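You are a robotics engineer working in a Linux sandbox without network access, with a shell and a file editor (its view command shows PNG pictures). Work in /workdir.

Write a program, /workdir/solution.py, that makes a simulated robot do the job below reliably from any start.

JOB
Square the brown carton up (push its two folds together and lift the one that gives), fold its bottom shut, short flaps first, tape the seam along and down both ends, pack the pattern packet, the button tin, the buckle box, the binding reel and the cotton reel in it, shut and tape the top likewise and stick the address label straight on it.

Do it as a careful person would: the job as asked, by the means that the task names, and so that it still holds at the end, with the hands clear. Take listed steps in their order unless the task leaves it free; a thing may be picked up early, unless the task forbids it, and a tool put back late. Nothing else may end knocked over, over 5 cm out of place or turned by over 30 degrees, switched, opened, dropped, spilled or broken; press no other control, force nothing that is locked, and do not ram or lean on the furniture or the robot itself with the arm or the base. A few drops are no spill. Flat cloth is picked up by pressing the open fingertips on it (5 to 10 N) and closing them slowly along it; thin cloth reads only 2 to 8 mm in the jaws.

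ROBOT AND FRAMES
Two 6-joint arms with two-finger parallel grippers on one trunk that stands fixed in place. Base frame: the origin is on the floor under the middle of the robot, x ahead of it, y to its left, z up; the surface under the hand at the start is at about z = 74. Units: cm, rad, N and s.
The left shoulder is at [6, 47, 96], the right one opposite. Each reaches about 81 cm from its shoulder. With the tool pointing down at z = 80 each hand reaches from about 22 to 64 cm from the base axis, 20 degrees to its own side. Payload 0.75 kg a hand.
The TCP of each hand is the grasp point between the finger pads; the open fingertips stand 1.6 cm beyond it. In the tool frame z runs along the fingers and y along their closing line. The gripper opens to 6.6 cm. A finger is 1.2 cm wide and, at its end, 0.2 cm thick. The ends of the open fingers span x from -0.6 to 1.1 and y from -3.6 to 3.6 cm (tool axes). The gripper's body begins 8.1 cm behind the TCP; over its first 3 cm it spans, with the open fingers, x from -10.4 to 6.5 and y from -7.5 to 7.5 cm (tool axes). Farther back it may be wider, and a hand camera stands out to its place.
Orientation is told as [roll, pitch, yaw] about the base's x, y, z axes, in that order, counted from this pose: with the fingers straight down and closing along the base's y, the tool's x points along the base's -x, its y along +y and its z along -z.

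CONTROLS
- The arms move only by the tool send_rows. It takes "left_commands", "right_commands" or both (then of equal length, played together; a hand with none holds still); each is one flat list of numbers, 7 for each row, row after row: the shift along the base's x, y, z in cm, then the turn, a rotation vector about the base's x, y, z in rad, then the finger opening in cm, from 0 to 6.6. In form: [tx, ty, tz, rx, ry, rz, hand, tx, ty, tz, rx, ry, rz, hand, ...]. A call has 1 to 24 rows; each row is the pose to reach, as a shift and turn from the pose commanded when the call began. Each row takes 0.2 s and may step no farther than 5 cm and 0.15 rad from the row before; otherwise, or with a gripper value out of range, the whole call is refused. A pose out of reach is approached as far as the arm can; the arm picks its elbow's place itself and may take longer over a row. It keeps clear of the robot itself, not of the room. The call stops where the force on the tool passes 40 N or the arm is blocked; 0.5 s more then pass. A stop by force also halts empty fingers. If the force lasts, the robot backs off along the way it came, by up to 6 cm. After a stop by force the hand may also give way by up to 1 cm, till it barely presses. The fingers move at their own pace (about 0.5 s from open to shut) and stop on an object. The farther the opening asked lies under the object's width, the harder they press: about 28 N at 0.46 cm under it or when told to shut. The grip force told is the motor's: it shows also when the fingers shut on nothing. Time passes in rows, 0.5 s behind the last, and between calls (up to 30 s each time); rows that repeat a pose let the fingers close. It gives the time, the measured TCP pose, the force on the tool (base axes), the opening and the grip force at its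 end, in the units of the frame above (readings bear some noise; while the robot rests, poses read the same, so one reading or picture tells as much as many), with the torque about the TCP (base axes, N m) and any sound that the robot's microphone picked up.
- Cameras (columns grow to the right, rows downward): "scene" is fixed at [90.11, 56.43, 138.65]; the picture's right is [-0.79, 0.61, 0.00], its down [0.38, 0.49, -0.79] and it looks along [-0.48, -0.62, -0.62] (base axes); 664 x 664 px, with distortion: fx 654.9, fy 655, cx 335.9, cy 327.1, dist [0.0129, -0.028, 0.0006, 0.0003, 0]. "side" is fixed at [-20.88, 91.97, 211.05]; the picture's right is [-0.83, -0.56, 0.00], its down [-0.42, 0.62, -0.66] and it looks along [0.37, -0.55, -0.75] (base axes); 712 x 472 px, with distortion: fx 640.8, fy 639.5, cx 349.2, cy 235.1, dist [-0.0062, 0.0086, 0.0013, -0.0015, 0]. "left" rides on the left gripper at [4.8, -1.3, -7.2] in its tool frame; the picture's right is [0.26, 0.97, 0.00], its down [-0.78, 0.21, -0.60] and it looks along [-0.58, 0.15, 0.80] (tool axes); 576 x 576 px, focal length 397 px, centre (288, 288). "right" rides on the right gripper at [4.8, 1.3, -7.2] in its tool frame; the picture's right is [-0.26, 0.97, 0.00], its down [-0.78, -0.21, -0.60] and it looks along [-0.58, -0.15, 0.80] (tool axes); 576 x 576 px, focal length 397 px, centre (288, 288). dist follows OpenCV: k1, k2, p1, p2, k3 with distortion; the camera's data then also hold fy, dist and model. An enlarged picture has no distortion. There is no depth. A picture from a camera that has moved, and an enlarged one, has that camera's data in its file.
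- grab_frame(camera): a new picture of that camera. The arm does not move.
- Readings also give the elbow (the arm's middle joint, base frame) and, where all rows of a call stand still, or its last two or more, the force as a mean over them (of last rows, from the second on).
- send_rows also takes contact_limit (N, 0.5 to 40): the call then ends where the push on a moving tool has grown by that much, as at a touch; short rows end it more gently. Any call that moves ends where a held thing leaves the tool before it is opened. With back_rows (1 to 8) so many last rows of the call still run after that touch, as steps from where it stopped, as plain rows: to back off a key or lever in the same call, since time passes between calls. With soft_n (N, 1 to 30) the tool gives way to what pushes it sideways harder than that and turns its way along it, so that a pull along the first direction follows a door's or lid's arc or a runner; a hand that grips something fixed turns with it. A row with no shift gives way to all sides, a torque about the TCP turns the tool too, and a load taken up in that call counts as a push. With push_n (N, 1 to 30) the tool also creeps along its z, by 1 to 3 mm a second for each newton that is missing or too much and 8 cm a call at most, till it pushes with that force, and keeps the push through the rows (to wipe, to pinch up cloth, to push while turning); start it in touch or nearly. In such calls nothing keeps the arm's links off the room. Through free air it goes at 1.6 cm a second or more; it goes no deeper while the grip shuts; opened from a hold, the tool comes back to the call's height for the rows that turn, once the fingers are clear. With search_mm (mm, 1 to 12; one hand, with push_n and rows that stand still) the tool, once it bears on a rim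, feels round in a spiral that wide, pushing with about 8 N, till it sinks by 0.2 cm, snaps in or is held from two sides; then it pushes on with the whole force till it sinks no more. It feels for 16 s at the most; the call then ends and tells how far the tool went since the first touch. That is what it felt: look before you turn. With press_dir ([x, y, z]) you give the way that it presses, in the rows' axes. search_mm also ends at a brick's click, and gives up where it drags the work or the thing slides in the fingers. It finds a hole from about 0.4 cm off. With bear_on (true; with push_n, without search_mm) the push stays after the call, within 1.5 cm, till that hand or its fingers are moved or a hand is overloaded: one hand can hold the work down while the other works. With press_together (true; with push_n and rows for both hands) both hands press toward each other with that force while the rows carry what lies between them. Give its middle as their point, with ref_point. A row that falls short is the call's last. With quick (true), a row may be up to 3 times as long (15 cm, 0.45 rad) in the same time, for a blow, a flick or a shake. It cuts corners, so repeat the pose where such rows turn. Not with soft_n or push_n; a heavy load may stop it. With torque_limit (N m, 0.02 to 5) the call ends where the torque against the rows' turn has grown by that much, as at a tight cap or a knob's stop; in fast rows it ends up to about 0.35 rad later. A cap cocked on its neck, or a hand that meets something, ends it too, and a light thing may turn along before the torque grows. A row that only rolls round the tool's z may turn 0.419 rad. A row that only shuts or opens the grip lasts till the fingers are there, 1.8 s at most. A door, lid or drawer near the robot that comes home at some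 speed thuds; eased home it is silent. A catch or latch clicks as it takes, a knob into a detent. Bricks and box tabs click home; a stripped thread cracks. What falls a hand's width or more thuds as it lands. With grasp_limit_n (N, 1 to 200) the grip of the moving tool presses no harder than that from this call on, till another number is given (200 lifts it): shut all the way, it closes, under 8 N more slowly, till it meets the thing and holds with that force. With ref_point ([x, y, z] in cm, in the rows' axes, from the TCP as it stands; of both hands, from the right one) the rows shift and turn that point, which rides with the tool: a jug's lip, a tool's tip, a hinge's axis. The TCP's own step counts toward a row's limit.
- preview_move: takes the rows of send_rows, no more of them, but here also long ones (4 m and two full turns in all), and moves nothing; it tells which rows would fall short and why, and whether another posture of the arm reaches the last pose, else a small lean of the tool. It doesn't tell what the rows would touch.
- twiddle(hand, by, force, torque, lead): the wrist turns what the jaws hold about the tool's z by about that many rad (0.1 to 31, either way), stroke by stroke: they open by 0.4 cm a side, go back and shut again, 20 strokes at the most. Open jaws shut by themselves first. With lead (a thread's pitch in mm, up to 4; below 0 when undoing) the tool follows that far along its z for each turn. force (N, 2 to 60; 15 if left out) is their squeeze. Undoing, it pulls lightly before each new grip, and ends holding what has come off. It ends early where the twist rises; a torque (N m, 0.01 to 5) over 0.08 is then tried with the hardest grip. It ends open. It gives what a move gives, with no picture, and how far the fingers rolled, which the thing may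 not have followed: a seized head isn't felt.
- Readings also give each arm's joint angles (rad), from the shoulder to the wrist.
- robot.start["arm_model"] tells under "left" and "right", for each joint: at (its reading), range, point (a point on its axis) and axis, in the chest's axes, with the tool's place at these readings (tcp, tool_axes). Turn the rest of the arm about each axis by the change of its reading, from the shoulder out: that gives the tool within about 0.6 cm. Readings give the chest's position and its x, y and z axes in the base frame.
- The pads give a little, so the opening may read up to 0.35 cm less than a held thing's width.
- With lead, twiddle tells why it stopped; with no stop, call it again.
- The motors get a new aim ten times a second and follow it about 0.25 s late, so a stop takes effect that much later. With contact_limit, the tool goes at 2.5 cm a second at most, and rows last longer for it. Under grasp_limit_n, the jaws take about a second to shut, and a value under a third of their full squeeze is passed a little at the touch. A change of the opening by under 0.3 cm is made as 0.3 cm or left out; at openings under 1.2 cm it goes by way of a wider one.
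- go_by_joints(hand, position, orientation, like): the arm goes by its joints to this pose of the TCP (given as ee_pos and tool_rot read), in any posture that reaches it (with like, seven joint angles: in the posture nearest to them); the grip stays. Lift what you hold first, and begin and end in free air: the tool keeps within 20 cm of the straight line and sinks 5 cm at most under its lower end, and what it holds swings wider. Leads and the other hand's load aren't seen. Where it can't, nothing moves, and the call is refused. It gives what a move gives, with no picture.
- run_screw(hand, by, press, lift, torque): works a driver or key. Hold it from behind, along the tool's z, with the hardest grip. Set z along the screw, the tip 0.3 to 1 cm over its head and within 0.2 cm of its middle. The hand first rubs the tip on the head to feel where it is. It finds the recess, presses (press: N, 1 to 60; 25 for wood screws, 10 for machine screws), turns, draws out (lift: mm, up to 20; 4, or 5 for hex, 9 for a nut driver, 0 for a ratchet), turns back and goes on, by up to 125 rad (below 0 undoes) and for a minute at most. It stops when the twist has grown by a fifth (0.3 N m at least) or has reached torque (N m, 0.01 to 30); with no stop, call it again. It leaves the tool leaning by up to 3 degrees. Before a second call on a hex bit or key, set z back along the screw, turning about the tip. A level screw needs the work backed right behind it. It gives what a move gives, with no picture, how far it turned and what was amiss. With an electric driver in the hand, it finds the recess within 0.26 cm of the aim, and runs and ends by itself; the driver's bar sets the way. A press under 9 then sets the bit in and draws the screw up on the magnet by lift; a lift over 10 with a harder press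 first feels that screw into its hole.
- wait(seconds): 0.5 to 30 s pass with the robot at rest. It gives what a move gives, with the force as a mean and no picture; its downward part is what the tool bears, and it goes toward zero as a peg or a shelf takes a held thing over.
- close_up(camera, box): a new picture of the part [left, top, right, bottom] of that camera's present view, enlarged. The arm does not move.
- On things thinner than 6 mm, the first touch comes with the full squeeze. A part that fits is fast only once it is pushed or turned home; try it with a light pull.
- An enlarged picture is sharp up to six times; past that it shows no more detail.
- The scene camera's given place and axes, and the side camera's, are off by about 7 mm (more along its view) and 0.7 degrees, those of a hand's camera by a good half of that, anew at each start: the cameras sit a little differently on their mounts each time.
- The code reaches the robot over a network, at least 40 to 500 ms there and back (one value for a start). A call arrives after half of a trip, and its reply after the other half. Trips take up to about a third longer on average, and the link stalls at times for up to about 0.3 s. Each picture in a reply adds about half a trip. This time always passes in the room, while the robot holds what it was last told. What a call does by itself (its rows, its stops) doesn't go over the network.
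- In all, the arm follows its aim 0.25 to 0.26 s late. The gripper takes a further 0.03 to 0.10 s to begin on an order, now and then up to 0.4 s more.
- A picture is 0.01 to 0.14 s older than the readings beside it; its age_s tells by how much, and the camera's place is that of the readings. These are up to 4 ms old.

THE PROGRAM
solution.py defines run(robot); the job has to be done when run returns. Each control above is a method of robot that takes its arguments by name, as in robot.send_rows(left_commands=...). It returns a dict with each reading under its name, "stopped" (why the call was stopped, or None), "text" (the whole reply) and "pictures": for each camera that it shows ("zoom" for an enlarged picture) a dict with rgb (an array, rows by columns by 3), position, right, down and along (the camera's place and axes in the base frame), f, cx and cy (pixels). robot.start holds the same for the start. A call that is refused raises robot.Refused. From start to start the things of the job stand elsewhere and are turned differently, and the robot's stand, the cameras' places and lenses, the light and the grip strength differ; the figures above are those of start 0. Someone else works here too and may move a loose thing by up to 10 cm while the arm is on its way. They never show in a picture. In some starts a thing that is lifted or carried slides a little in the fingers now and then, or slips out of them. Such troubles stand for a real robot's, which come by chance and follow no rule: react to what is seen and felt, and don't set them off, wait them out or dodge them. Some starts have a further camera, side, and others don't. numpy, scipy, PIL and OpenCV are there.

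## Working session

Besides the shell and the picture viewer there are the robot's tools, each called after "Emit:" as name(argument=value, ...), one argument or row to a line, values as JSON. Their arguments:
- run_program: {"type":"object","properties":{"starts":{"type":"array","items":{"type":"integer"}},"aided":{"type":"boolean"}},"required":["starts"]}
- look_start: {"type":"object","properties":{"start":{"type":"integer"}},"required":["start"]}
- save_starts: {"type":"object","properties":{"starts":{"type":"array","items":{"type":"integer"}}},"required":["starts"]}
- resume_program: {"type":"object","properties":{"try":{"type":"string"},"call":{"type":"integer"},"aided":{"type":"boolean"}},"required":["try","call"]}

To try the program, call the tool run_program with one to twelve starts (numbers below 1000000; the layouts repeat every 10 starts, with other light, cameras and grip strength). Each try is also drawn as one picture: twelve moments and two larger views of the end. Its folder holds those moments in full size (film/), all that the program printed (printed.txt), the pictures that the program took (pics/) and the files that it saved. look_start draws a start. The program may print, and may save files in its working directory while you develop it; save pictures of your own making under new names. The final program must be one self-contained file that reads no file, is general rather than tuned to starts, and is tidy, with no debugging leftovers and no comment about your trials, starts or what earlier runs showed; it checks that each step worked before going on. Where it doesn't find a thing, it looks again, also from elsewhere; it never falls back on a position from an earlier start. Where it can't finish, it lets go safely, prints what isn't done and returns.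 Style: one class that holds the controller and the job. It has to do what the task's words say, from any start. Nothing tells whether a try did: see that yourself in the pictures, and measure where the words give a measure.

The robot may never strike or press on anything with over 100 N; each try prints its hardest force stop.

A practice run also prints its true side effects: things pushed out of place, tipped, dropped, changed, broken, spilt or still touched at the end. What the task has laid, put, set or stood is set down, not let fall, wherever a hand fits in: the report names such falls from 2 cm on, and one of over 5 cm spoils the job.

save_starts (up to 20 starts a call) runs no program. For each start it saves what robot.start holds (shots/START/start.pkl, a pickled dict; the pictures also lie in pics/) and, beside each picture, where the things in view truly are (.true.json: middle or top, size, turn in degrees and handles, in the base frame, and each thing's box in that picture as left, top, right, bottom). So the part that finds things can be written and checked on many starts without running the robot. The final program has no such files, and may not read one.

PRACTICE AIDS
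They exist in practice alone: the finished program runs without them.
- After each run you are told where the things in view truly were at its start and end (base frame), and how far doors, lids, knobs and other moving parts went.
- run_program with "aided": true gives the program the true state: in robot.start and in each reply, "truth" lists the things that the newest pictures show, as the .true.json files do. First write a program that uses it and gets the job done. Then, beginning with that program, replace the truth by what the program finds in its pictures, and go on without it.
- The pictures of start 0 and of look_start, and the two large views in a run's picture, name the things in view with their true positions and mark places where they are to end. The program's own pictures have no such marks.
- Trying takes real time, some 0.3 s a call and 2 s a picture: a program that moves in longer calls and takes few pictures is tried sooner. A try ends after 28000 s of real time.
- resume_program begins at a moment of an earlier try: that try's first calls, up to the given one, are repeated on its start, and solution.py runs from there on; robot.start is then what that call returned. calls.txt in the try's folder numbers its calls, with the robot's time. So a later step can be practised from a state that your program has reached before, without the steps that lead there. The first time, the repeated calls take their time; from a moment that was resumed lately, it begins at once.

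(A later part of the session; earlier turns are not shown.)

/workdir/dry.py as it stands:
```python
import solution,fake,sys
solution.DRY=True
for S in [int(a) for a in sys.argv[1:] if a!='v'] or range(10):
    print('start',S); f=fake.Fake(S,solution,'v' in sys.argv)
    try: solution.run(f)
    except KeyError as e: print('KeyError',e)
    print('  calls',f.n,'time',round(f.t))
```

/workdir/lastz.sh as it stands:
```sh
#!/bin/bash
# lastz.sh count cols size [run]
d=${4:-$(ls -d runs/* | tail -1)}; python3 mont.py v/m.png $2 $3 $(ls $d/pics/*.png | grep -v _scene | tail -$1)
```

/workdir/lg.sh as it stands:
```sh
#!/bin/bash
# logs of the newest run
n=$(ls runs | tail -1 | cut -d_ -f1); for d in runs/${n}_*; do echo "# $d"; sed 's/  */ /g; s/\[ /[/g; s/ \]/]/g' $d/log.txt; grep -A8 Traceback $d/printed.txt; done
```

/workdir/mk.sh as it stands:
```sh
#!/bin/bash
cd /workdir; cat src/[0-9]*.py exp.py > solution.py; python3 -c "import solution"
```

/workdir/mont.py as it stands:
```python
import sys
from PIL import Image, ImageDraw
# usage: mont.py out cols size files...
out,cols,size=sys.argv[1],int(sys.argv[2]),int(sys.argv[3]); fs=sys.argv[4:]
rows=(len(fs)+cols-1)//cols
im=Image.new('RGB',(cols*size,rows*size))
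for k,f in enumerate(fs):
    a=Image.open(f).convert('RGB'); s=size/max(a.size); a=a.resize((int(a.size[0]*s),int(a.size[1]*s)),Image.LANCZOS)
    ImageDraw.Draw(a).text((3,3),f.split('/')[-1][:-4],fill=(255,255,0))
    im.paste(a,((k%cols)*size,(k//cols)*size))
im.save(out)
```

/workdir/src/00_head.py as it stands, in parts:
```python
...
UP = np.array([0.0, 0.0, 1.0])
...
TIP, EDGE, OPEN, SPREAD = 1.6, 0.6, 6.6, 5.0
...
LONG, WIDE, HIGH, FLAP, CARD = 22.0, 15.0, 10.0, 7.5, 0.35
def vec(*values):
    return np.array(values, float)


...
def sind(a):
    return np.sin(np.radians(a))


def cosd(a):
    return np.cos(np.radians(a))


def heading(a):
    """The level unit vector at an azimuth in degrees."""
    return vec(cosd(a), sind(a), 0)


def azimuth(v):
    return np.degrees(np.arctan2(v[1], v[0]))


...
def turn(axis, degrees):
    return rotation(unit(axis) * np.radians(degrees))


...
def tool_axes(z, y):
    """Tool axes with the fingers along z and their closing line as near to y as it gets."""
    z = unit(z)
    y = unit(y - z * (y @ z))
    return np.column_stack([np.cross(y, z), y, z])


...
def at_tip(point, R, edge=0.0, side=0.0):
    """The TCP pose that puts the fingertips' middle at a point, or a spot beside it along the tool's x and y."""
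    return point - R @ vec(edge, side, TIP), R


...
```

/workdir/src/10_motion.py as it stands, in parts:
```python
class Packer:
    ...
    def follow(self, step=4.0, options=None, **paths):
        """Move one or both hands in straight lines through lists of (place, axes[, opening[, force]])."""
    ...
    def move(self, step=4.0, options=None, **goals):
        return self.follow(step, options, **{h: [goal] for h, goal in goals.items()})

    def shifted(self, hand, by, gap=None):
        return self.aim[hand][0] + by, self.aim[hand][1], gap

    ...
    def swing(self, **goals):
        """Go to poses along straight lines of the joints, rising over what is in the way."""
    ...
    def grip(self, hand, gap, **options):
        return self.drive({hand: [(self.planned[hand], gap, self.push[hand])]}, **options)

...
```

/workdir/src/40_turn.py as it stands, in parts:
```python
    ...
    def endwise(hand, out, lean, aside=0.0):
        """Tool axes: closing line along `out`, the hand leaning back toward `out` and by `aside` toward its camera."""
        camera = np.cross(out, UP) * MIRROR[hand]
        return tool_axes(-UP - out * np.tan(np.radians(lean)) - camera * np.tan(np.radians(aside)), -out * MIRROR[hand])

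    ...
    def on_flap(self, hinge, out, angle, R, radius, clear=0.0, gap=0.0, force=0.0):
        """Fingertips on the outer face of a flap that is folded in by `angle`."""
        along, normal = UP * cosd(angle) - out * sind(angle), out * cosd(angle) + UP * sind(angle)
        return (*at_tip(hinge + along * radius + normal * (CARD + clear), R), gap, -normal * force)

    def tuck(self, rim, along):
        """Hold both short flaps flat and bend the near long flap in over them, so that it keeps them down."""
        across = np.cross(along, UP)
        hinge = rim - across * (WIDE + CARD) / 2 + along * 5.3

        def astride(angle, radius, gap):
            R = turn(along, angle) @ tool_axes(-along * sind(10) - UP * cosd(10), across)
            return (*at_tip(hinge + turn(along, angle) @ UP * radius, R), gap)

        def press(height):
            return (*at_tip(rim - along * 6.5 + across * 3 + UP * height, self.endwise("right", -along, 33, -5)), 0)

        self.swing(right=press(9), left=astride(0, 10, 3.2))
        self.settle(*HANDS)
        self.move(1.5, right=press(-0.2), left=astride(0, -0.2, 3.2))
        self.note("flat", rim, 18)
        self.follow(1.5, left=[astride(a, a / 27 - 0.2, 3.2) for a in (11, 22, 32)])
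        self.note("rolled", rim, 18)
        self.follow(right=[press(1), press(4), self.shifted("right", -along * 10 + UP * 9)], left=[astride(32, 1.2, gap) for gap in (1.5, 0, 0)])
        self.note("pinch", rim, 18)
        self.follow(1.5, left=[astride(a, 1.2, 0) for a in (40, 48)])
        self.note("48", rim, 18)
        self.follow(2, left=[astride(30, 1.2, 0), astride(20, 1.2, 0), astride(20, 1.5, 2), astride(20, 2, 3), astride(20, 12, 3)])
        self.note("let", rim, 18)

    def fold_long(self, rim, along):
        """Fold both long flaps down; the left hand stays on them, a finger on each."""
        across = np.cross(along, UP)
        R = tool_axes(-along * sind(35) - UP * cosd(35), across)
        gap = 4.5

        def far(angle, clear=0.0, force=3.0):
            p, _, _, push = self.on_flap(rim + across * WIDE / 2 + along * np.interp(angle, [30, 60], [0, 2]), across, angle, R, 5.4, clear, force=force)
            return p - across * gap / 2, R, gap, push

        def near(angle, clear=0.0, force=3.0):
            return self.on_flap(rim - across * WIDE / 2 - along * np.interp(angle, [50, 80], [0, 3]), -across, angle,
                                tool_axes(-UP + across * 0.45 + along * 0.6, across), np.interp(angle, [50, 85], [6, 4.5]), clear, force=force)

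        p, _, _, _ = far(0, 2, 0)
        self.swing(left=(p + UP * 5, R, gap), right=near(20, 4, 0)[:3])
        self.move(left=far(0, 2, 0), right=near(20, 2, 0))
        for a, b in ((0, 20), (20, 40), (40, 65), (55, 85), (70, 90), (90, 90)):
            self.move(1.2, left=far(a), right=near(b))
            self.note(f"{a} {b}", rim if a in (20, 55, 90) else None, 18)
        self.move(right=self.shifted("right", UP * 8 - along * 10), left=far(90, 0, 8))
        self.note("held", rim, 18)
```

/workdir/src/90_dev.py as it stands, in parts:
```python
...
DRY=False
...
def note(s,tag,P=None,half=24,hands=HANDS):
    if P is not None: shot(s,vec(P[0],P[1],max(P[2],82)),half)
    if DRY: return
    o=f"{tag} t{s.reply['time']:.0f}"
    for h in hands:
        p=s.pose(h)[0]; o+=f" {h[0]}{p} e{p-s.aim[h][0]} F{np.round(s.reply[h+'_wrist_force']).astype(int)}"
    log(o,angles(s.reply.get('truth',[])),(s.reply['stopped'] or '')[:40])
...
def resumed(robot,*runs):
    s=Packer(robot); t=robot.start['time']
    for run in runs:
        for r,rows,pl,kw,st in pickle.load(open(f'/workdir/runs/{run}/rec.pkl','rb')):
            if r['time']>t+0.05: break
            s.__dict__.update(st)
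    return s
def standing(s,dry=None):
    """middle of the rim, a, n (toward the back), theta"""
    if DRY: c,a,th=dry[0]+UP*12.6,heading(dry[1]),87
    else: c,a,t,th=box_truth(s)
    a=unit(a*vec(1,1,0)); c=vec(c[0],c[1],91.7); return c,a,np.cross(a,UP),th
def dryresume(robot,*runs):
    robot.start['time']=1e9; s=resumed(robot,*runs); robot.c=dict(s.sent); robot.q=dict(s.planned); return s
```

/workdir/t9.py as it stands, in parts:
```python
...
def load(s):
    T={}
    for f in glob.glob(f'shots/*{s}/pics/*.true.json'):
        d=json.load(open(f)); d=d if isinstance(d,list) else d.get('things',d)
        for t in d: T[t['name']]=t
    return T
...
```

View /workdir/v/m.png

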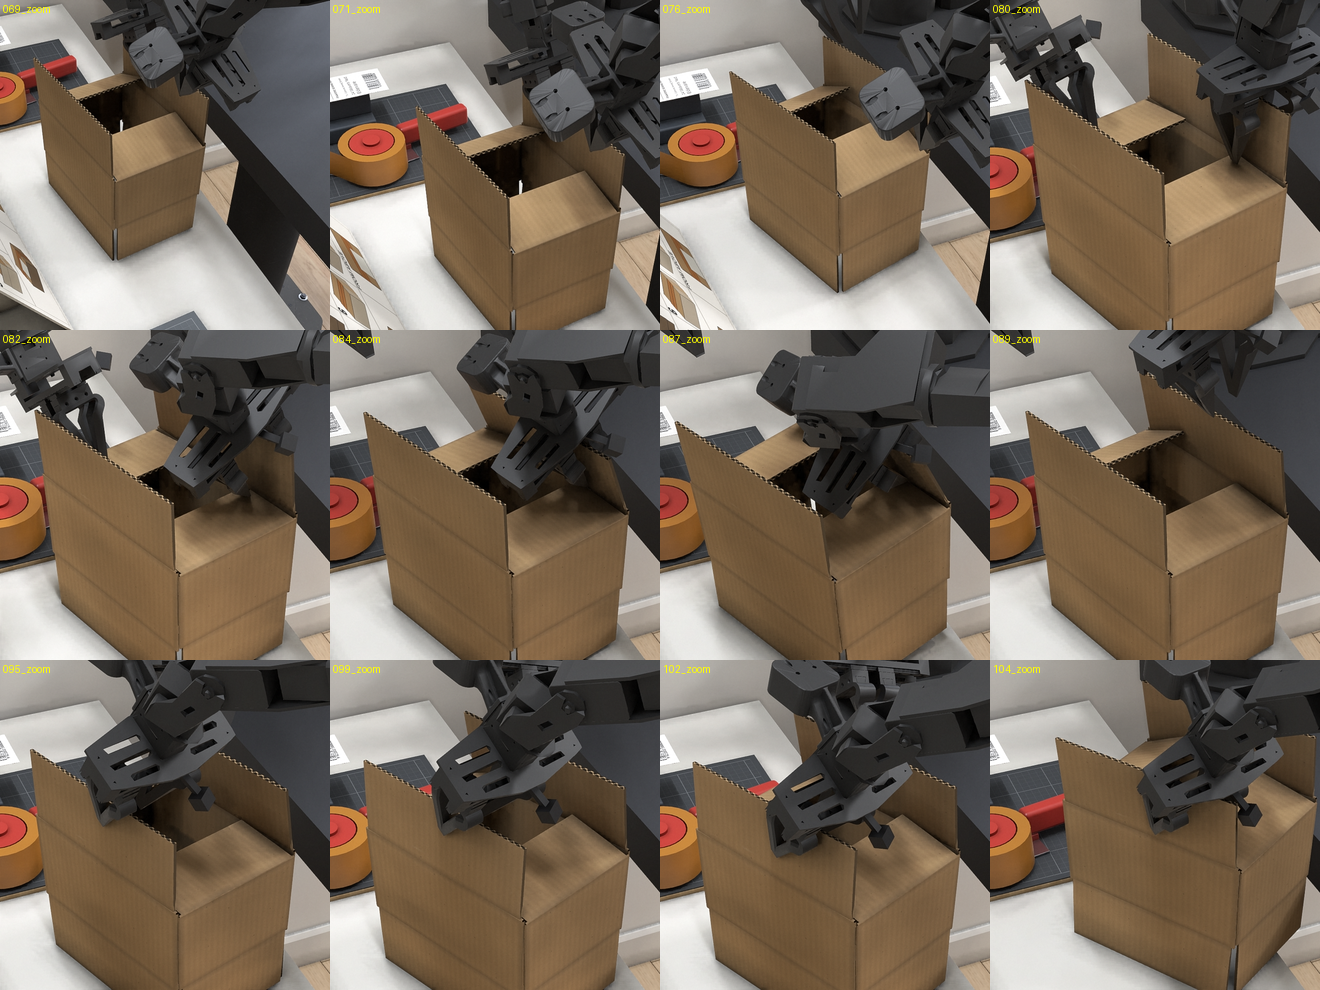

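```bash
cd /workdir && cp src/40_turn.py old/40_turn_v2.py && python3 - <<'E'
s=open('src/40_turn.py').read()
a=s.index('    def tuck(')
s=s[:a]+'''    def fold_long(self, rim, along):
        """Hold both short flaps flat and fold the long ones over them; the left hand stays on them, a finger on each."""
        across = np.cross(along, UP)
        hinge = rim - across * (WIDE + CARD) / 2 - along * 7.5

        def astride(angle, radius, gap, out=0.0, force=4.0):
            R = turn(along, angle) @ tool_axes(along * sind(48) - UP * cosd(48), -across)
            return (*at_tip(hinge + turn(along, angle) @ UP * radius - along * out, R), gap, -UP * force)

        def press(height, force=0.0):
            return (*at_tip(rim + along * 6.5 + across * 3 + UP * height, self.endwise("left", along, 38, -5)), 0, -UP * force)

        def far(angle, clear=0.0, force=3.0):
            R = tool_axes(-along * sind(35) - UP * cosd(35), across)
            return self.on_flap(rim + across * WIDE / 2 + along * 2, across, angle, R, np.interp(angle, [40, 90], [5.8, 5.2]), clear, force=force)

        def near(angle, clear=0.0, force=3.0):
            R = self.endwise("right", -along, 35, np.interp(angle, [30, 90], [22, 10]))
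            return self.on_flap(rim - across * WIDE / 2 - along * 4, -across, angle, R, np.interp(angle, [40, 90], [6, 5]), clear, force=force)

        self.swing(left=press(8.5)[:3], right=astride(0, 7, 3.2, 7)[:3])
        self.move(2, left=press(3), right=astride(0, 4, 3.2, 0, 0))
        self.move(1.2, left=press(-0.3, 4), right=astride(0, 0.0, 3.2, 0, 6))
        self.note("flat", rim, 18)
        self.follow(1.5, right=[astride(a, a / 27, 3.2, 0, 6) for a in (11, 22, 33)] + [astride(33, 1.6, gap) for gap in (1.5, 0, 0)])
        self.note("pinch", rim, 18)
        self.follow(1.5, right=[astride(a, 1.6, 0) for a in (40, 46)])
        self.note("46", rim, 18)
        self.follow(left=[press(3), (press(9)[0] + along * 6, press(9)[1])])
        p, R, gap, _ = far(0, 2.5, 0)
        self.follow(left=[(p + UP * 4, R), (p, R)])
        self.note("far", rim, 18)
        self.follow(1.2, left=[far(a) for a in (0, 15, 30)])
        self.note("far30", rim, 18)
        self.follow(1.2, left=[far(a, 0, 5) for a in (45, 60, 75, 90)] + [far(90, 0, 9)])
        self.note("far90", rim, 18)
        self.follow(1.5, right=[astride(46, 2, 0, 0, 0), astride(35, 2, 0, 0, 0), astride(35, 2.5, 2, 0, 0), astride(30, 5, 2, 7, 0)])
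        self.note("off", rim, 18)
        p, R, gap, _ = near(10, 3, 0)
        self.follow(right=[(p - along * 7 + UP * 2, R, 0), (p, R)])
        self.follow(1.2, right=[near(a) for a in (15, 30, 45)])
        self.note("near45", rim, 18)
        self.follow(1.2, right=[near(a, 0, 5) for a in (60, 75, 90)] + [near(90, 0, 8)])
        self.note("near90", rim, 18)
        p, R, _, force = far(90, 0, 9)
        tip = p + R[:, 2] * TIP
        self.follow(1.0, left=[(*at_tip(tip, turn(along, roll) @ R, 0, gap / 2), gap, force * more)
                               for roll, gap, more in ((14, 0, 1), (14, 1.5, 1), (14, 3, 1), (14, 4.6, 1), (7, 4.6, 1.2), (0, 4.6, 1.4))])
        self.move(right=self.shifted("right", UP * 8 - along * 10))
        self.note("held", rim, 18)
'''
open('src/40_turn.py','w').write(s)
E
cat > exp.py <<'E'
def run(robot):
    s=resumed(robot,'032_start15') if not DRY else dryresume(robot,'032_start15')
    spot=vec(40,-3,74); yaw=107
    s.note('r',spot+UP*14)
    c,a,n,th=standing(s,(vec(40.2,7.7,74),99)); p,R=s.aim['right']; c[2]=74
    s.follow(2,right=[(c+(spot-c)*f+turn(UP,(yaw-azimuth(a))*f)@(p-c)+UP*0.2,turn(UP,(yaw-azimuth(a))*f)@R) for f in np.linspace(0,1,6)])
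    s.grip('right',3.2); s.move(right=s.shifted('right',UP*6-heading(yaw)*3)); s.note('rel',spot+UP*14)
    c,a,n,th=standing(s,(spot,yaw)); s.blocks['carton']=(c,a,10,6,97.2)
    s.fold_long(c,a)
E
./mk.sh; python3 dry.py 15 v
```

```text
start 15
  call 1 run:554  r: w55.7 room0.62 q4 1.12 jump0.08 q=[0.83, 0.28, 1.52, 0.43, 1.12, -1.23]
  call 2 run:555  r: w47.8 room0.94 q4 1.12 jump0.00 q=[0.83, 0.28, 1.52, 0.43, 1.12, -1.23]
  call 3 run:555  r: w49.5 room0.90 q4 1.21 jump0.09 q=[0.77, 0.2, 1.43, 0.41, 1.3, -1.21]
  call 4 fold_long:446  l: w49.2 room0.93 q4 0.88 jump0.10 q=[0.75, 0.29, 1.44, 0.51, 0.88, 0.85] r: w47.2 room0.91 q4 1.27 jump0.19 q=[0.33, 0.12, 1.83, 0.9, 1.27, -1.86]
  call 5 fold_long:447  l: w48.3 room0.88 q4 0.74 jump0.05 q=[0.75, 0.34, 1.57, 0.59, 0.74, 0.73] r: w41.4 room0.97 q4 1.09 jump0.05 q=[0.53, 0.2, 1.83, 0.96, 1.09, -1.81]
  call 6 fold_long:448  l: w46.5 room0.83 q4 0.66 jump0.02 q=[0.75, 0.39, 1.63, 0.65, 0.66, 0.64] r: w40.8 room0.94 q4 1.02 jump0.04 q=[0.53, 0.28, 1.9, 1.01, 1.02, -1.93]
  call 7 fold_long:450  r: w48.3 room0.68 q4 1.11 jump0.11 q=[0.48, 0.53, 1.5, 0.92, 1.52, -1.38]
  call 8 fold_long:452  r: w50.6 room0.52 q4 1.61 jump0.09 q=[0.47, 0.65, 1.36, 0.96, 1.68, -1.2]
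  call 9 fold_long:454  l: w47.1 room0.87 q4 0.70 jump0.07 q=[0.66, 0.11, 1.68, 0.56, 0.87, 0.72]
  call 10 fold_long:456  l: w56.9 room0.63 q4 0.89 jump0.11 q=[0.7, 0.59, 1.05, 0.39, 0.99, -0.71]
  call 11 fold_long:458  l: w54.8 room0.68 q4 0.88 jump0.05 q=[0.81, 0.46, 1.25, 0.36, 0.88, -0.63]
  call 12 fold_long:460  l: w52.0 room0.71 q4 0.71 jump0.03 q=[0.84, 0.51, 1.43, 0.38, 0.71, -0.67]
  call 13 fold_long:462  r: w51.0 room0.51 q4 1.55 jump0.09 q=[0.33, 0.47, 1.44, 0.86, 1.65, -1.44]
  call 14 fold_long:465  r: w47.2 room0.65 q4 0.65 jump0.25 q=[0.82, -0.03, 1.96, 0.55, 0.65, 0.06]
  call 15 fold_long:466  r: w43.3 room1.03 q4 0.66 jump0.04 q=[0.71, 0.19, 1.75, 0.62, 0.74, -0.04]
  call 16 fold_long:468  r: w45.0 room0.87 q4 0.76 jump0.03 q=[0.67, 0.35, 1.67, 0.68, 0.86, -0.06]
  call 17 fold_long:472  l: w51.5 room0.64 q4 0.68 jump0.14 q=[0.89, 0.48, 1.49, 0.35, 0.68, -0.6]
  call 18 fold_long:474  r: w46.0 room0.94 q4 0.92 jump0.08 q=[0.44, 0.14, 1.62, 0.64, 1.15, -0.12]
  calls 18 time 38
```

Emit:
resume_program(
  try="032_start15",
  call=54,
  aided=true,
)

```text
start 15: the program ran to its end; ended at 120 s after 31 calls; force stops 0; side effects: kit carton back bottom is still touched; kit carton front bottom is still touched; picture: runs/035_start15/film.png
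truly, at the start (base frame, cm): brown carton middle [37.2, 15.5, 74.2], turned -90.0 degrees; pattern packet middle [43.7, 44.4, 75.9], turned 98.0 degrees; brown carton inside top [32.7, 15.5, 81.8], turned -90.0 degrees; button tin middle [53.2, 40.4, 76.1], turned 94.0 degrees; buckle box middle [52.6, 49.4, 76.0], turned 86.0 degrees; binding reel middle [61.7, 41.0, 76.0], turned 94.0 degrees; cotton reel middle [61.2, 50.0, 77.4], turned 94.0 degrees; address label middle [51.3, -39.7, 82.4], turned -91.0 degrees; brown carton back wall middle [37.1, 0.5, 75.1], turned to 178.0 degrees (shut 90.0, open 0.0); brown carton back bottom flap middle [28.2, 0.5, 75.1], turned to 0.0 degrees (shut 90.0, open 0.0); brown carton back top flap middle [46.0, 0.4, 75.1], turned to 0.0 degrees (shut 90.0, open 0.0); brown carton front bottom flap middle [28.3, 15.5, 74.2], turned to 0.0 degrees (shut 90.0, open 0.0); brown carton left wall middle [37.2, 19.0, 74.8], turned to 2.0 degrees (shut 90.0, open 0.0); brown carton front top flap middle [46.1, 15.4, 74.2], turned to 0.0 degrees (shut 90.0, open 0.0); brown carton left bottom flap middle [28.7, 19.0, 74.8], turned to 0.0 degrees (shut 90.0, open 0.0); brown carton left top flap middle [45.7, 18.9, 74.8], turned to 0.0 degrees (shut 90.0, open 0.0)
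truly, at the end (base frame, cm): brown carton middle [31.5, -5.5, 86.6], turned -69.0 degrees; pattern packet middle [43.7, 44.4, 75.9], turned 98.0 degrees; brown carton inside top [38.6, -2.7, 91.1], turned -69.0 degrees; button tin middle [53.2, 40.4, 76.1], turned 94.0 degrees; buckle box middle [52.6, 49.4, 76.0], turned 86.0 degrees; binding reel middle [61.7, 41.0, 76.0], turned 94.0 degrees; cotton reel middle [61.2, 50.0, 77.4], turned 94.0 degrees; address label middle [51.3, -39.7, 82.4], turned -91.0 degrees; brown carton back bottom flap middle [42.4, -1.6, 91.8], turned to 88.8 degrees (shut 90.0, open 0.0); brown carton front bottom flap middle [35.1, -4.1, 91.7], turned to 90.3 degrees (shut 90.0, open 0.0); brown carton left bottom flap middle [36.0, 4.0, 91.3], turned to 90.0 degrees (shut 90.0, open 0.0); brown carton right bottom flap middle [41.5, -9.7, 91.3], turned to 90.0 degrees (shut 90.0, open 0.0); brown carton back wall middle [46.0, -0.3, 86.6], turned to 91.6 degrees (shut 90.0, open 0.0); brown carton left wall middle [34.7, 7.6, 86.6], turned to 88.4 degrees (shut 90.0, open 0.0); brown carton right wall middle [42.8, -13.3, 86.6], turned to 88.4 degrees (shut 90.0, open 0.0); brown carton back top flap middle [45.9, -0.3, 77.8], turned to 1.1 degrees (shut 90.0, open 0.0)
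truly, parts that move: brown carton back wall turns from 90 (shut) to 0 (open) degrees: 178 at the start, 90.9 to 178 on the way, 91.6 at the end; brown carton back bottom flap turns from 90 (shut) to 0 (open) degrees: 0 at the start, -1.4 to 90.3 on the way, 88.8 at the end; brown carton back top flap turns from 90 (shut) to 0 (open) degrees: 0 at the start, 0 to 3.7 on the way, 1.1 at the end; brown carton front bottom flap turns from 90 (shut) to 0 (open) degrees: 0 at the start, 0 to 90.3 on the way, 90.3 at the end; brown carton left wall turns from 90 (shut) to 0 (open) degrees: 2 at the start, 2 to 89.1 on the way, 88.4 at the end; brown carton front top flap turns from 90 (shut) to 0 (open) degrees: 0 at the start, 0 to 3.1 on the way, 1.5 at the end; brown carton left bottom flap turns from 90 (shut) to 0 (open) degrees: 0 at the start, 0 to 102.8 on the way, 90 at the end; brown carton left top flap turns from 90 (shut) to 0 (open) degrees: 0 at the start, 0 to 0 on the way, 0 at the end
```

```bash
cd /workdir; ./lg.sh | cut -c1-220; ./lastz.sh 12 4 330
```

```text
# runs/035_start15
r t82 l[36. 18.7 103.7] e[-0.1 -0.1 -0.1] F[0 -1 -4] r[32.9 5. 96.3] e[0.3 -0.1 -0.2] F[2 0 4] th=88 B[f1 b-1 l79 r66] T[f3] C=[32.6, 6.5, 86.6] y-81 t90 
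rel t88 l[36.1 18.7 103.9] e[0. -0.1 0.1] F[1 0 -3] r[33.6 -9.4 102.6] e[-0. -0.2 -0.1] F[-2 0 -4] th=88 B[f1 b-1 l68 r66] T[f2] C=[31.9, -4.9, 86.6] y-72 t90 
flat t92 l[40. 5.2 92.5] e[0. -0. -0.2] F[2 0 4] r[34.4 -13.4 92.6] e[-0.2 0.1 -0.2] F[1 0 6] th=87 B[f1 b-1 l98 r91] T[l0] C=[31.9, -4.9, 86.6] y-72 t90 
pinch t95 l[40. 5.2 92.4] e[0. -0. -0.3] F[1 0 4] r[36. -13.3 93.5] e[0. -0.3 -0.4] F[-8 -2 0] th=88 B[f24 b-1 l103 r81] T[l0] C=[32.2, -5.2, 87.7] y-70 t94 
46 t96 l[40. 5.2 92.4] e[0. -0. -0.3] F[1 0 4] r[36.3 -12.9 93.2] e[-0.2 -0.1 -0.4] F[-8 -4 2] th=87 B[f38 b-1 l103 r84] T[l0] C=[32.2, -5.0, 87.6] y-70 t94 
far t102 l[48.4 3. 99.3] e[0.2 -0. 0.5] F[2 -1 6] r[36.4 -12.9 93.2] e[-0. -0.1 -0.3] F[-7 -3 2] th=88 B[f40 b2 l88 r85] T[r-0] C=[32.3, -5.0, 87.7] y-70 t94 
far30 t104 l[44.1 2.3 98.2] e[1.1 0.9 -0.] F[12 -4 3] r[36.2 -13.2 93.] e[-0.2 -0.3 -0.5] F[-4 -4 2] th=89 B[f43 b30 l87 r86] T[r-0] C=[31.9, -5.4, 87.4] y-68 t93 
far90 t106 l[41.8 1.2 94.] e[1.2 0.6 0.6] F[0 5 19] r[36.4 -13.1 93.] e[-0.1 -0.3 -0.6] F[-4 -1 -1] th=89 B[f42 b90 l90 r90] T[r-0] C=[32.0, -5.2, 87.4] y-69 t93 
off t109 l[41.5 1. 93.8] e[0.9 0.3 0.4] F[0 5 17] r[39.6 -19.3 96.9] e[-0.1 -0. -0.] F[-1 1 -4] th=88 B[f29 b90 l90 r90] T[b4] C=[31.8, -5.4, 86.6] y-69 t90 
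near45 t114 l[41.5 0.9 93.8] e[0.9 0.3 0.4] F[1 4 17] r[36.8 -8.9 97.3] e[-0.2 -0.1 -0.] F[-9 -5 2] th=88 B[f43 b90 l90 r90] T[b4] C=[31.8, -5.4, 86.6] y-69 t90 
near90 t116 l[41.1 0.8 93.8] e[0.5 0.2 0.4] F[-2 6 18] r[38.3 -8.5 92.9] e[0.1 -0.1 -0.5] F[-3 -2 6] th=88 B[f90 b90 l90 r90] T[r-0] C=[31.5, -5.5, 86.6] y-69 t90 
held t120 l[38.9 0.1 93.8] e[0.5 0.2 0.4] F[6 -5 16] r[41.3 -18.1 101.3] e[0.1 -0.2 -0.1] F[0 1 -4] th=88 B[f90 b89 l90 r90] T[b1] C=[31.5, -5.5, 86.6] y-69 t90 
```

View /workdir/v/m.png

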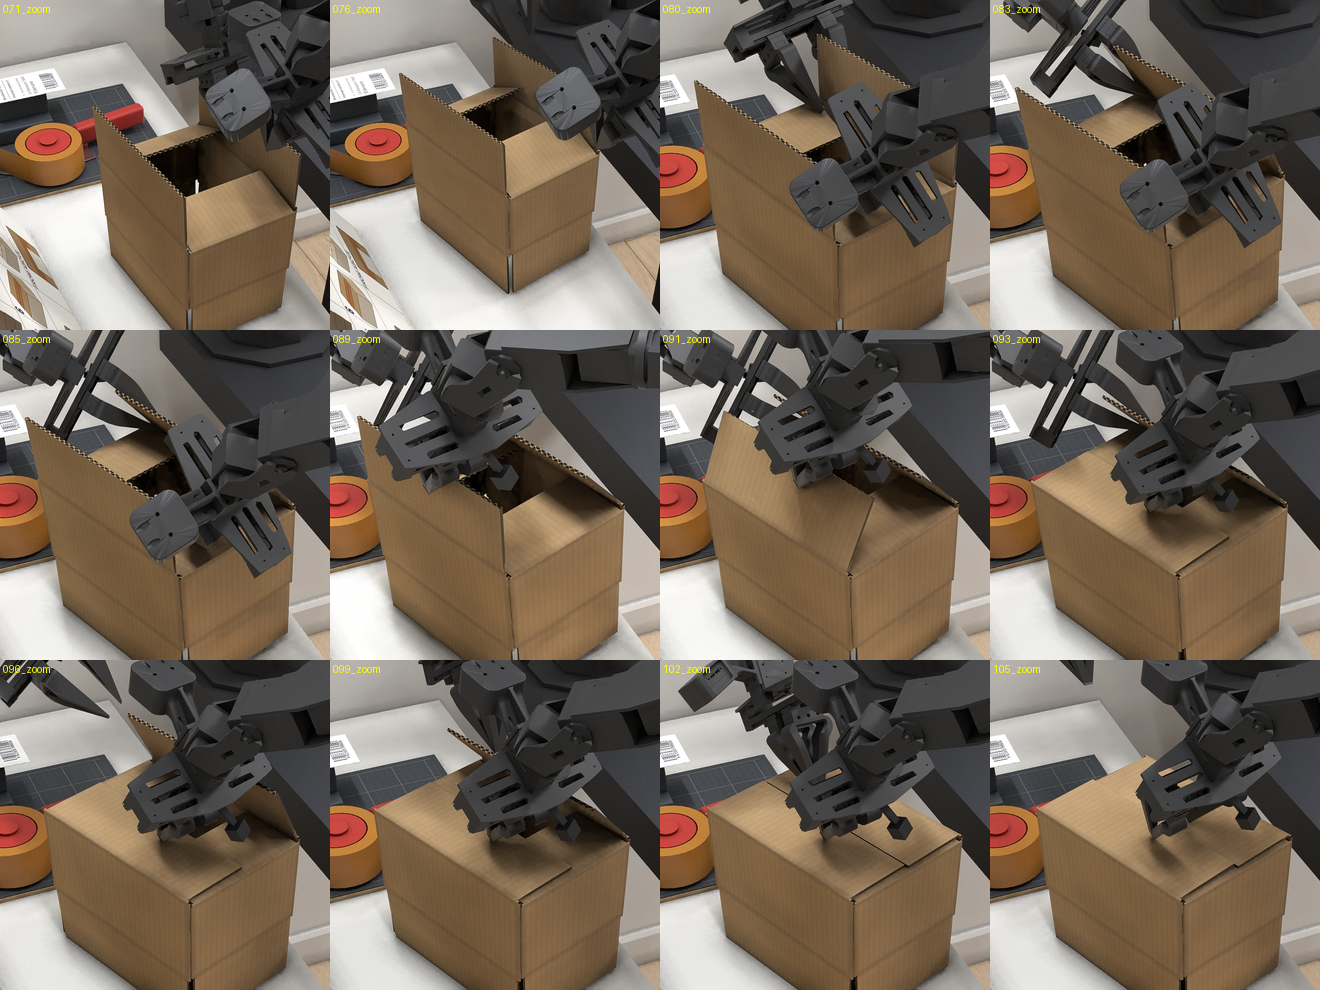

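```bash
cd /workdir
ls old v; ls runs; cat runs/035_start15/calls.txt | tail -5; grep -l -i "gun" runs/*/solution.py | head -20
```

```text
old:
10_motion_v1.py
30_square_v1.py
40_turn_v1.py
40_turn_v2.py
exp030.py
exp032.py

v:
lay.png
m.png
m2.png
scenes_a.png
scenes_b.png
scenes_c.png
002_start0
003_start4
004_start0
005_start0
006_start3
007_start3
009_start13
009_start23
009_start3
009_start33
010_start13
010_start3
011_start13
011_start23
011_start3
011_start33
013_start13
013_start19
013_start29
013_start33
013_start9
014_start13
014_start33
014_start4
015_start13
015_start23
015_start33
015_start43
015_start53
015_start63
015_start73
015_start83
016_start13
016_start23
016_start33
018_start15
018_start25
018_start35
019_start13
019_start15
019_start25
020_start13
020_start15
020_start25
021_start13
021_start15
021_start25
022_start15
022_start25
022_start35
023_start15
023_start25
023_start35
024_start15
024_start25
024_start35
025_start15
026_start15
026_start25
027_start15
027_start25
028_start15
028_start25
028_start35
029_start15
030_start15
031_start13
031_start15
031_start9
032_start15
032_start25
033_start15
034_start15
035_start15
81 116.2 s send_rows
82 116.3 s close_up
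83 118.4 s send_rows
84 119.8 s send_rows
85 119.9 s close_up
runs/003_start4/solution.py
runs/010_start13/solution.py
runs/010_start3/solution.py
runs/011_start13/solution.py
runs/011_start23/solution.py
runs/011_start3/solution.py
runs/011_start33/solution.py
runs/013_start13/solution.py
runs/013_start19/solution.py
runs/013_start29/solution.py
runs/013_start33/solution.py
runs/013_start9/solution.py
```

```bash
cd /workdir && sed -n '/^def run/,$p' runs/013_start13/solution.py; sed -n '/def gun/,/^def run/p' runs/013_start13/solution.py | head -60; ls runs/013_start13/pics runs/003_start4/pics | tr '\n' ' '; python3 - <<'E'
import json,glob
for f in glob.glob('shots/15/pics/*.true.json'):
    for t in json.load(open(f))['things']:
        if 'gun' in t['name'] or 'label' in t['name'] or 'board' in t['name']: print(f[-20:],t)
E
```

```text
def run(robot):
    S=which(robot); log('start',S)
    d=Dev(robot); d.fixed=robot.start['pictures']
    {13:lambda:opening(d,[124],8),33:lambda:opening(d,[144],8),9:lambda:gun(d,-12),19:lambda:gun(d,15),29:lambda:gun(d,45)}[S]()
def gun(d,lean):
    up=UP; N='red tape gun'; T,gp=takegun(d)
    t=azv(163); n=np.cross(up,t); M=A(40.8,-2.1,76.3)
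    for k,(off,e,sg) in enumerate(((0,2.5,1),(7,4,1),(14,2.5,-1))):
        s0=M-t*8*sg+n*off
        p,Rt=gpose(s0+up*6,t,lean,T,gp); log(ik('right',p,Rt))
        d.movej({'right':(p+up*(8 if k==0 else 0),Rt,None)},0.6,flip=False)
        d.mv('right',gpose(s0+up*2.5,t,lean,T,gp)[0],step=1)
        d.touch('right',-up,6,lim=6); d.mv('right',d.cmd['right'][0]-up*e,step=0.5); d.show('right','down'); d.shot(s0+up*3,12); log(tr(d,N))
        for j in range(2):
            d.mv('right',d.cmd['right'][0]+t*7*sg,step=0.5); d.show('right','roll'); log(tr(d,N),[l for l in d.last['text'].split('\n') if 'ound' in l or 'hear' in l])
        d.mv('right',d.cmd['right'][0]+up*(e+5),step=0.7); d.show('right','up'); d.shot(M+n*off+up*3,16)
    log(list(d.last.keys())); log([t['name'] for t in d.last['truth'] if 'carton' not in t['name']])
def run(robot):
runs/003_start4/pics: 000_left.json 000_left.png 000_right.json 000_right.png 000_scene.json 000_scene.png 000_side.json 000_side.png 002_zoom.json 002_zoom.png 003_zoom.json 003_zoom.png 004_zoom.json 004_zoom.png 005_zoom.json 005_zoom.png 006_right.json 006_right.png 009_right.json 009_right.png 011_right.json 011_right.png 013_right.json 013_right.png 018_left.json 018_left.png 021_left.json 021_left.png  runs/013_start13/pics: 000_left.json 000_left.png 000_right.json 000_right.png 000_scene.json 000_scene.png 000_side.json 000_side.png 011_zoom.json 011_zoom.png 017_zoom.json 017_zoom.png 022_zoom.json 022_zoom.png 029_zoom.json 029_zoom.png s/000_side.true.json {'name': 'address label', 'centre': [51.3, -39.7, 82.4], 'size': [7.6, 11.4, 0.0], 'yaw': -91.0, 'tilt': 0, 'foot_top_z': [82.3, 82.5], 'box': [509, 132, 553, 179]}
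/000_scene.true.json {'name': 'address label', 'centre': [51.3, -39.7, 82.4], 'size': [7.6, 11.4, 0.0], 'yaw': -91.0, 'tilt': 0, 'foot_top_z': [82.3, 82.5], 'box': [134, 68, 209, 103]}
/000_right.true.json {'name': 'address label', 'centre': [51.3, -39.7, 82.4], 'size': [7.6, 11.4, 0.0], 'yaw': -91.0, 'tilt': 0, 'foot_top_z': [82.3, 82.5]}
s/000_left.true.json {'name': 'address label', 'centre': [51.3, -39.7, 82.4], 'size': [7.6, 11.4, 0.0], 'yaw': -91.0, 'tilt': 0, 'foot_top_z': [82.3, 82.5]}
```

```bash
cd /workdir && python3 mont.py v/m.png 3 440 $(ls runs/003_start4/pics/*zoom.png | head -9)
```

```text
(no output)
```

View /workdir/v/m.png

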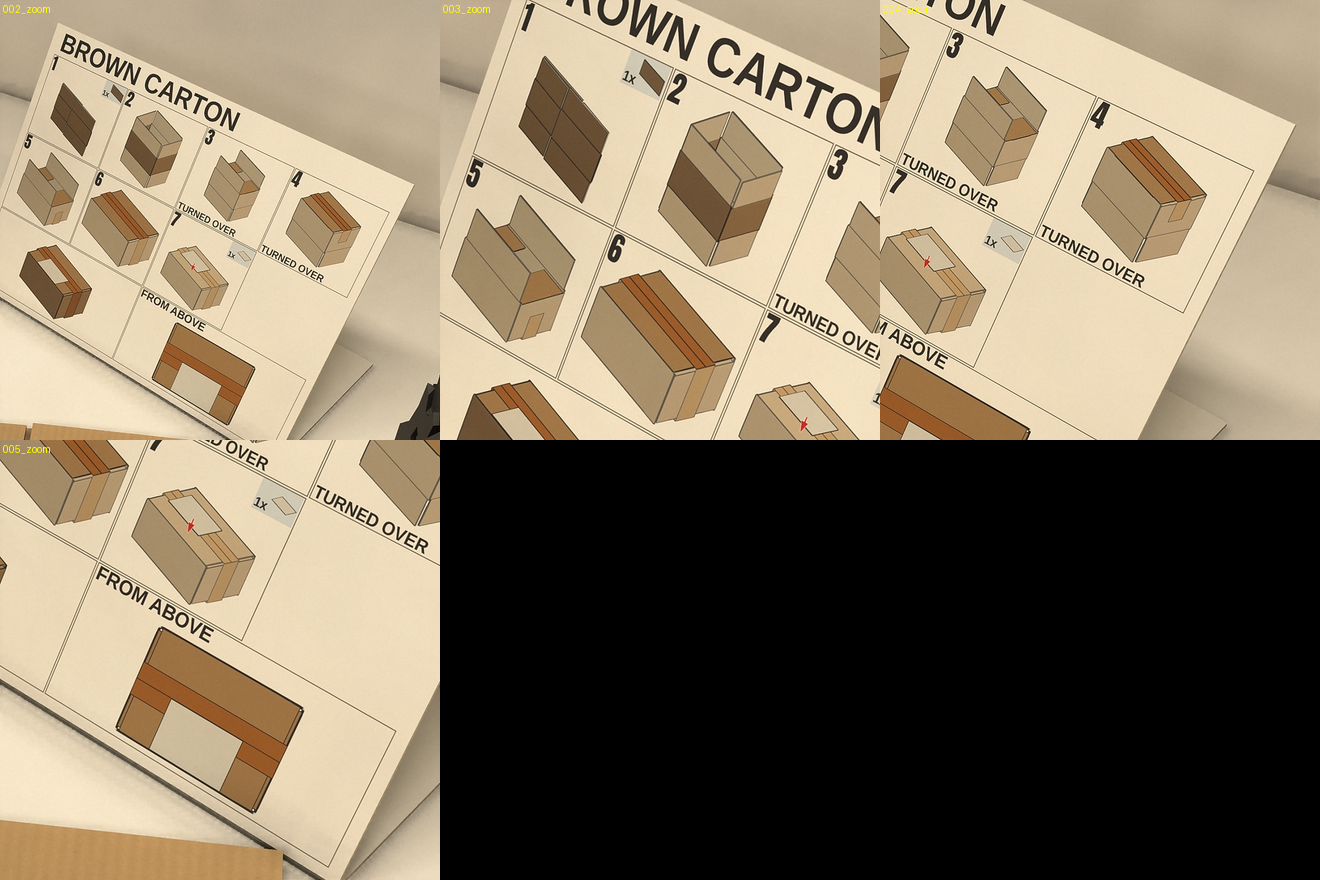

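```bash
cd /workdir && sed -n '/def takegun/,/^def gun/p' runs/013_start13/solution.py | head -50; grep -n "def gpose" -A10 runs/013_start13/solution.py;  python3 mont.py v/m.png 3 440 runs/003_start4/pics/0{06,09,11,13}_right.png $(ls runs/013_start19/pics/*zoom.png | head -5); cat runs/013_start19/log.txt | cut -c1-260 | head -30
```

```text
def takegun(d,b0=45):
    up=UP; N='red tape gun'
    R=frame(-up,A(0,1,0)); d.go({'right':(A(45,-42,100),R,6.6),'left':(A(40,30,100),None,None)}); d.pic('right'); t=d.truth[N]; log(t)
    c=A(*t['centre']); G=Rz(rad(t['yaw'])); R=G@grasp(b0,-1); gp=A(-4.7,-1.7,0); P=c+G@gp
    q=ik('right',P,R); log(q)
    R=Rz(-0.15)@R if q[3]>2.9 or q[3]<-2.9 else R; log(ik('right',P,R))
    d.movej({'right':(P+up*12,R,6.6)},flip=False); d.settle({'right':(P+up*6,R)}); d.settle({'right':(P,R)}); d.show('right')
    d.mv('right',g=0); d.pic('right'); log(tr(d,N))
    d.mv('right',P+up*4,step=1); d.mv('right',P+up*26,step=2); d.show('right','lift'); log(tr(d,N))
    return grasp(b0+(tr(d,N) or {'tilt':8})['tilt'],-1),gp
def gun(d,lean):
197:def gpose(rp,t,lean,T,gp):
198-    lean=rad(lean); zg=np.cross(UP,t); xg=-UP*np.cos(lean)-t*np.sin(lean); G=np.column_stack([xg,np.cross(zg,xg),zg])
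199-    return rp+G@(gp-ROL),G@T
200-def movej(s,goals,speed=1.0,flip=None):
201-    Q={}; n=1
202-    for h,(p,R,g) in goals.items():
203-        q0=ik_near(h,*s.cmd[h],s.q(h)); q1=ik_near(h,p,R,q0) if flip is None else ik(h,p,R,flip)
204-        if not inlim(q1): log('movej: bad goal',h,q1)
205-        Q[h]=(q0,q1,s.grip[h] if g is None else g)
206-        P=[fk(h,q0+(q1-q0)*a) for a in np.linspace(0,1,21)]
207-        n=max(n,int(np.ceil(20*max(max(np.linalg.norm(b[0]-a[0])/4.0,np.linalg.norm(logR(b[1]@a[1].T))/0.13) for a,b in zip(P,P[1:]))/speed)))
start 19
{'name': 'red tape gun', 'centre': [43.4, -42.2, 77.8], 'size': [30.7, 12.5, 5.8], 'yaw': 9.0, 'tilt': 0, 'foot_top_z': [74.9, 80.7], 'handles': [[34.4, -45.4, 77.8]]}
[0.01 0.37 2.68 2.98 0.7  0.02]
[ 0.12  0.37  2.68 -3.02  0.7  -0.02]
 r t 15 p [ 38.97 -44.69  77.85] e [-0.52  0.03  0.78] F [-3  0  5] g 6.61 
{'centre': [43.7, -43.9, 77.9], 'yaw': -2.0, 'tilt': 1, 'foot_top_z': [74.8, 80.9], 'handles': [[34.3, -45.2, 77.8]]}
lift r t 21 p [ 38.52 -44.58 102.8 ] e [-0.5   0.03 -1.  ] F [ 2  1 -9] g 2.18 
{'centre': [42.6, -43.2, 101.9], 'yaw': -3.0, 'tilt': 7, 'foot_top_z': [97.0, 106.8], 'handles': [[33.2, -44.5, 102.8]]}
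[ 0.77  0.39  1.34  0.18  0.72 -0.68]
down r t 37 p [47.24 -3.82 94.55] e [0.39 0.34 2.43] F [ 2  0 11] g 2.18 
   shot 0 th=2.0 B[f0 l0] T[f0 b0 l0] C=[39.8, -5.5, 74.2] yaw -107.0 tilt 0
{'centre': [49.8, -5.0, 91.0], 'yaw': -36.0, 'tilt': 87, 'foot_top_z': [74.7, 107.3], 'handles': [[46.9, -3.5, 99.9]]}
roll r t 41 p [41.19 -1.76 94.6 ] e [1.03 0.35 2.48] F [ 5  3 11] g 2.18 
{'centre': [43.9, -3.1, 91.0], 'yaw': -35.0, 'tilt': 87, 'foot_top_z': [74.7, 107.3], 'handles': [[40.9, -1.5, 99.9]]} []
roll r t 44 p [34.32  0.4  94.64] e [0.86 0.47 2.52] F [ 5  5 11] g 2.18 
{'centre': [37.2, -1.0, 91.0], 'yaw': -35.0, 'tilt': 87, 'foot_top_z': [74.6, 107.3], 'handles': [[34.1, 0.6, 99.9]]} []
up r t 47 p [33.35 -0.38 97.67] e [-0.11 -0.31 -1.95] F [ 1  2 -9] g 2.18 
   shot 1 th=2.0 B[f0 b0 l0] T[f0 l0] C=[39.8, -5.5, 74.2] yaw -107.0 tilt 0
[ 0.69  0.19  1.64  0.29  0.64 -0.84]
down r t 57 p [45.45 -9.74 94.7 ] e [0.76 0.63 3.86] F [ 1 -1 20] g 2.18 
   shot 2 th=2.0 B[f0 l0] T[f0 b0 l0] C=[39.8, -5.5, 74.2] yaw -107.0 tilt 0
{'centre': [48.2, -10.9, 91.2], 'yaw': -34.0, 'tilt': 87, 'foot_top_z': [74.8, 107.7], 'handles': [[45.0, -9.2, 100.0]]}
roll r t 61 p [39.68 -7.92 94.68] e [1.68 0.4  3.84] F [ 7  2 18] g 2.20 
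{'centre': [42.7, -9.3, 91.4], 'yaw': -28.0, 'tilt': 88, 'foot_top_z': [74.8, 107.9], 'handles': [[38.8, -7.4, 99.9]]} []
roll r t 65 p [32.73 -5.48 94.72] e [1.43 0.8  3.88] F [ 6  5 19] g 2.20 
{'centre': [35.9, -7.0, 91.4], 'yaw': -29.0, 'tilt': 88, 'foot_top_z': [74.8, 107.9], 'handles': [[32.1, -5.2, 99.9]]} []
up r t 68 p [31.22 -6.84 98.19] e [-0.08 -0.56 -1.65] F [ 1  1 -9] g 2.18 
   shot 3 th=2.0 B[f0 b0 l0] T[f0 l0] C=[39.8, -5.5, 74.2] yaw -107.0 tilt 0
[ 1.04 -0.22  2.13 -0.11  0.53 -0.25]
down r t 76 p [ 27.95 -12.04  94.83] e [0.37 0.74 2.44] F [-1  0 17] g 2.18 
```

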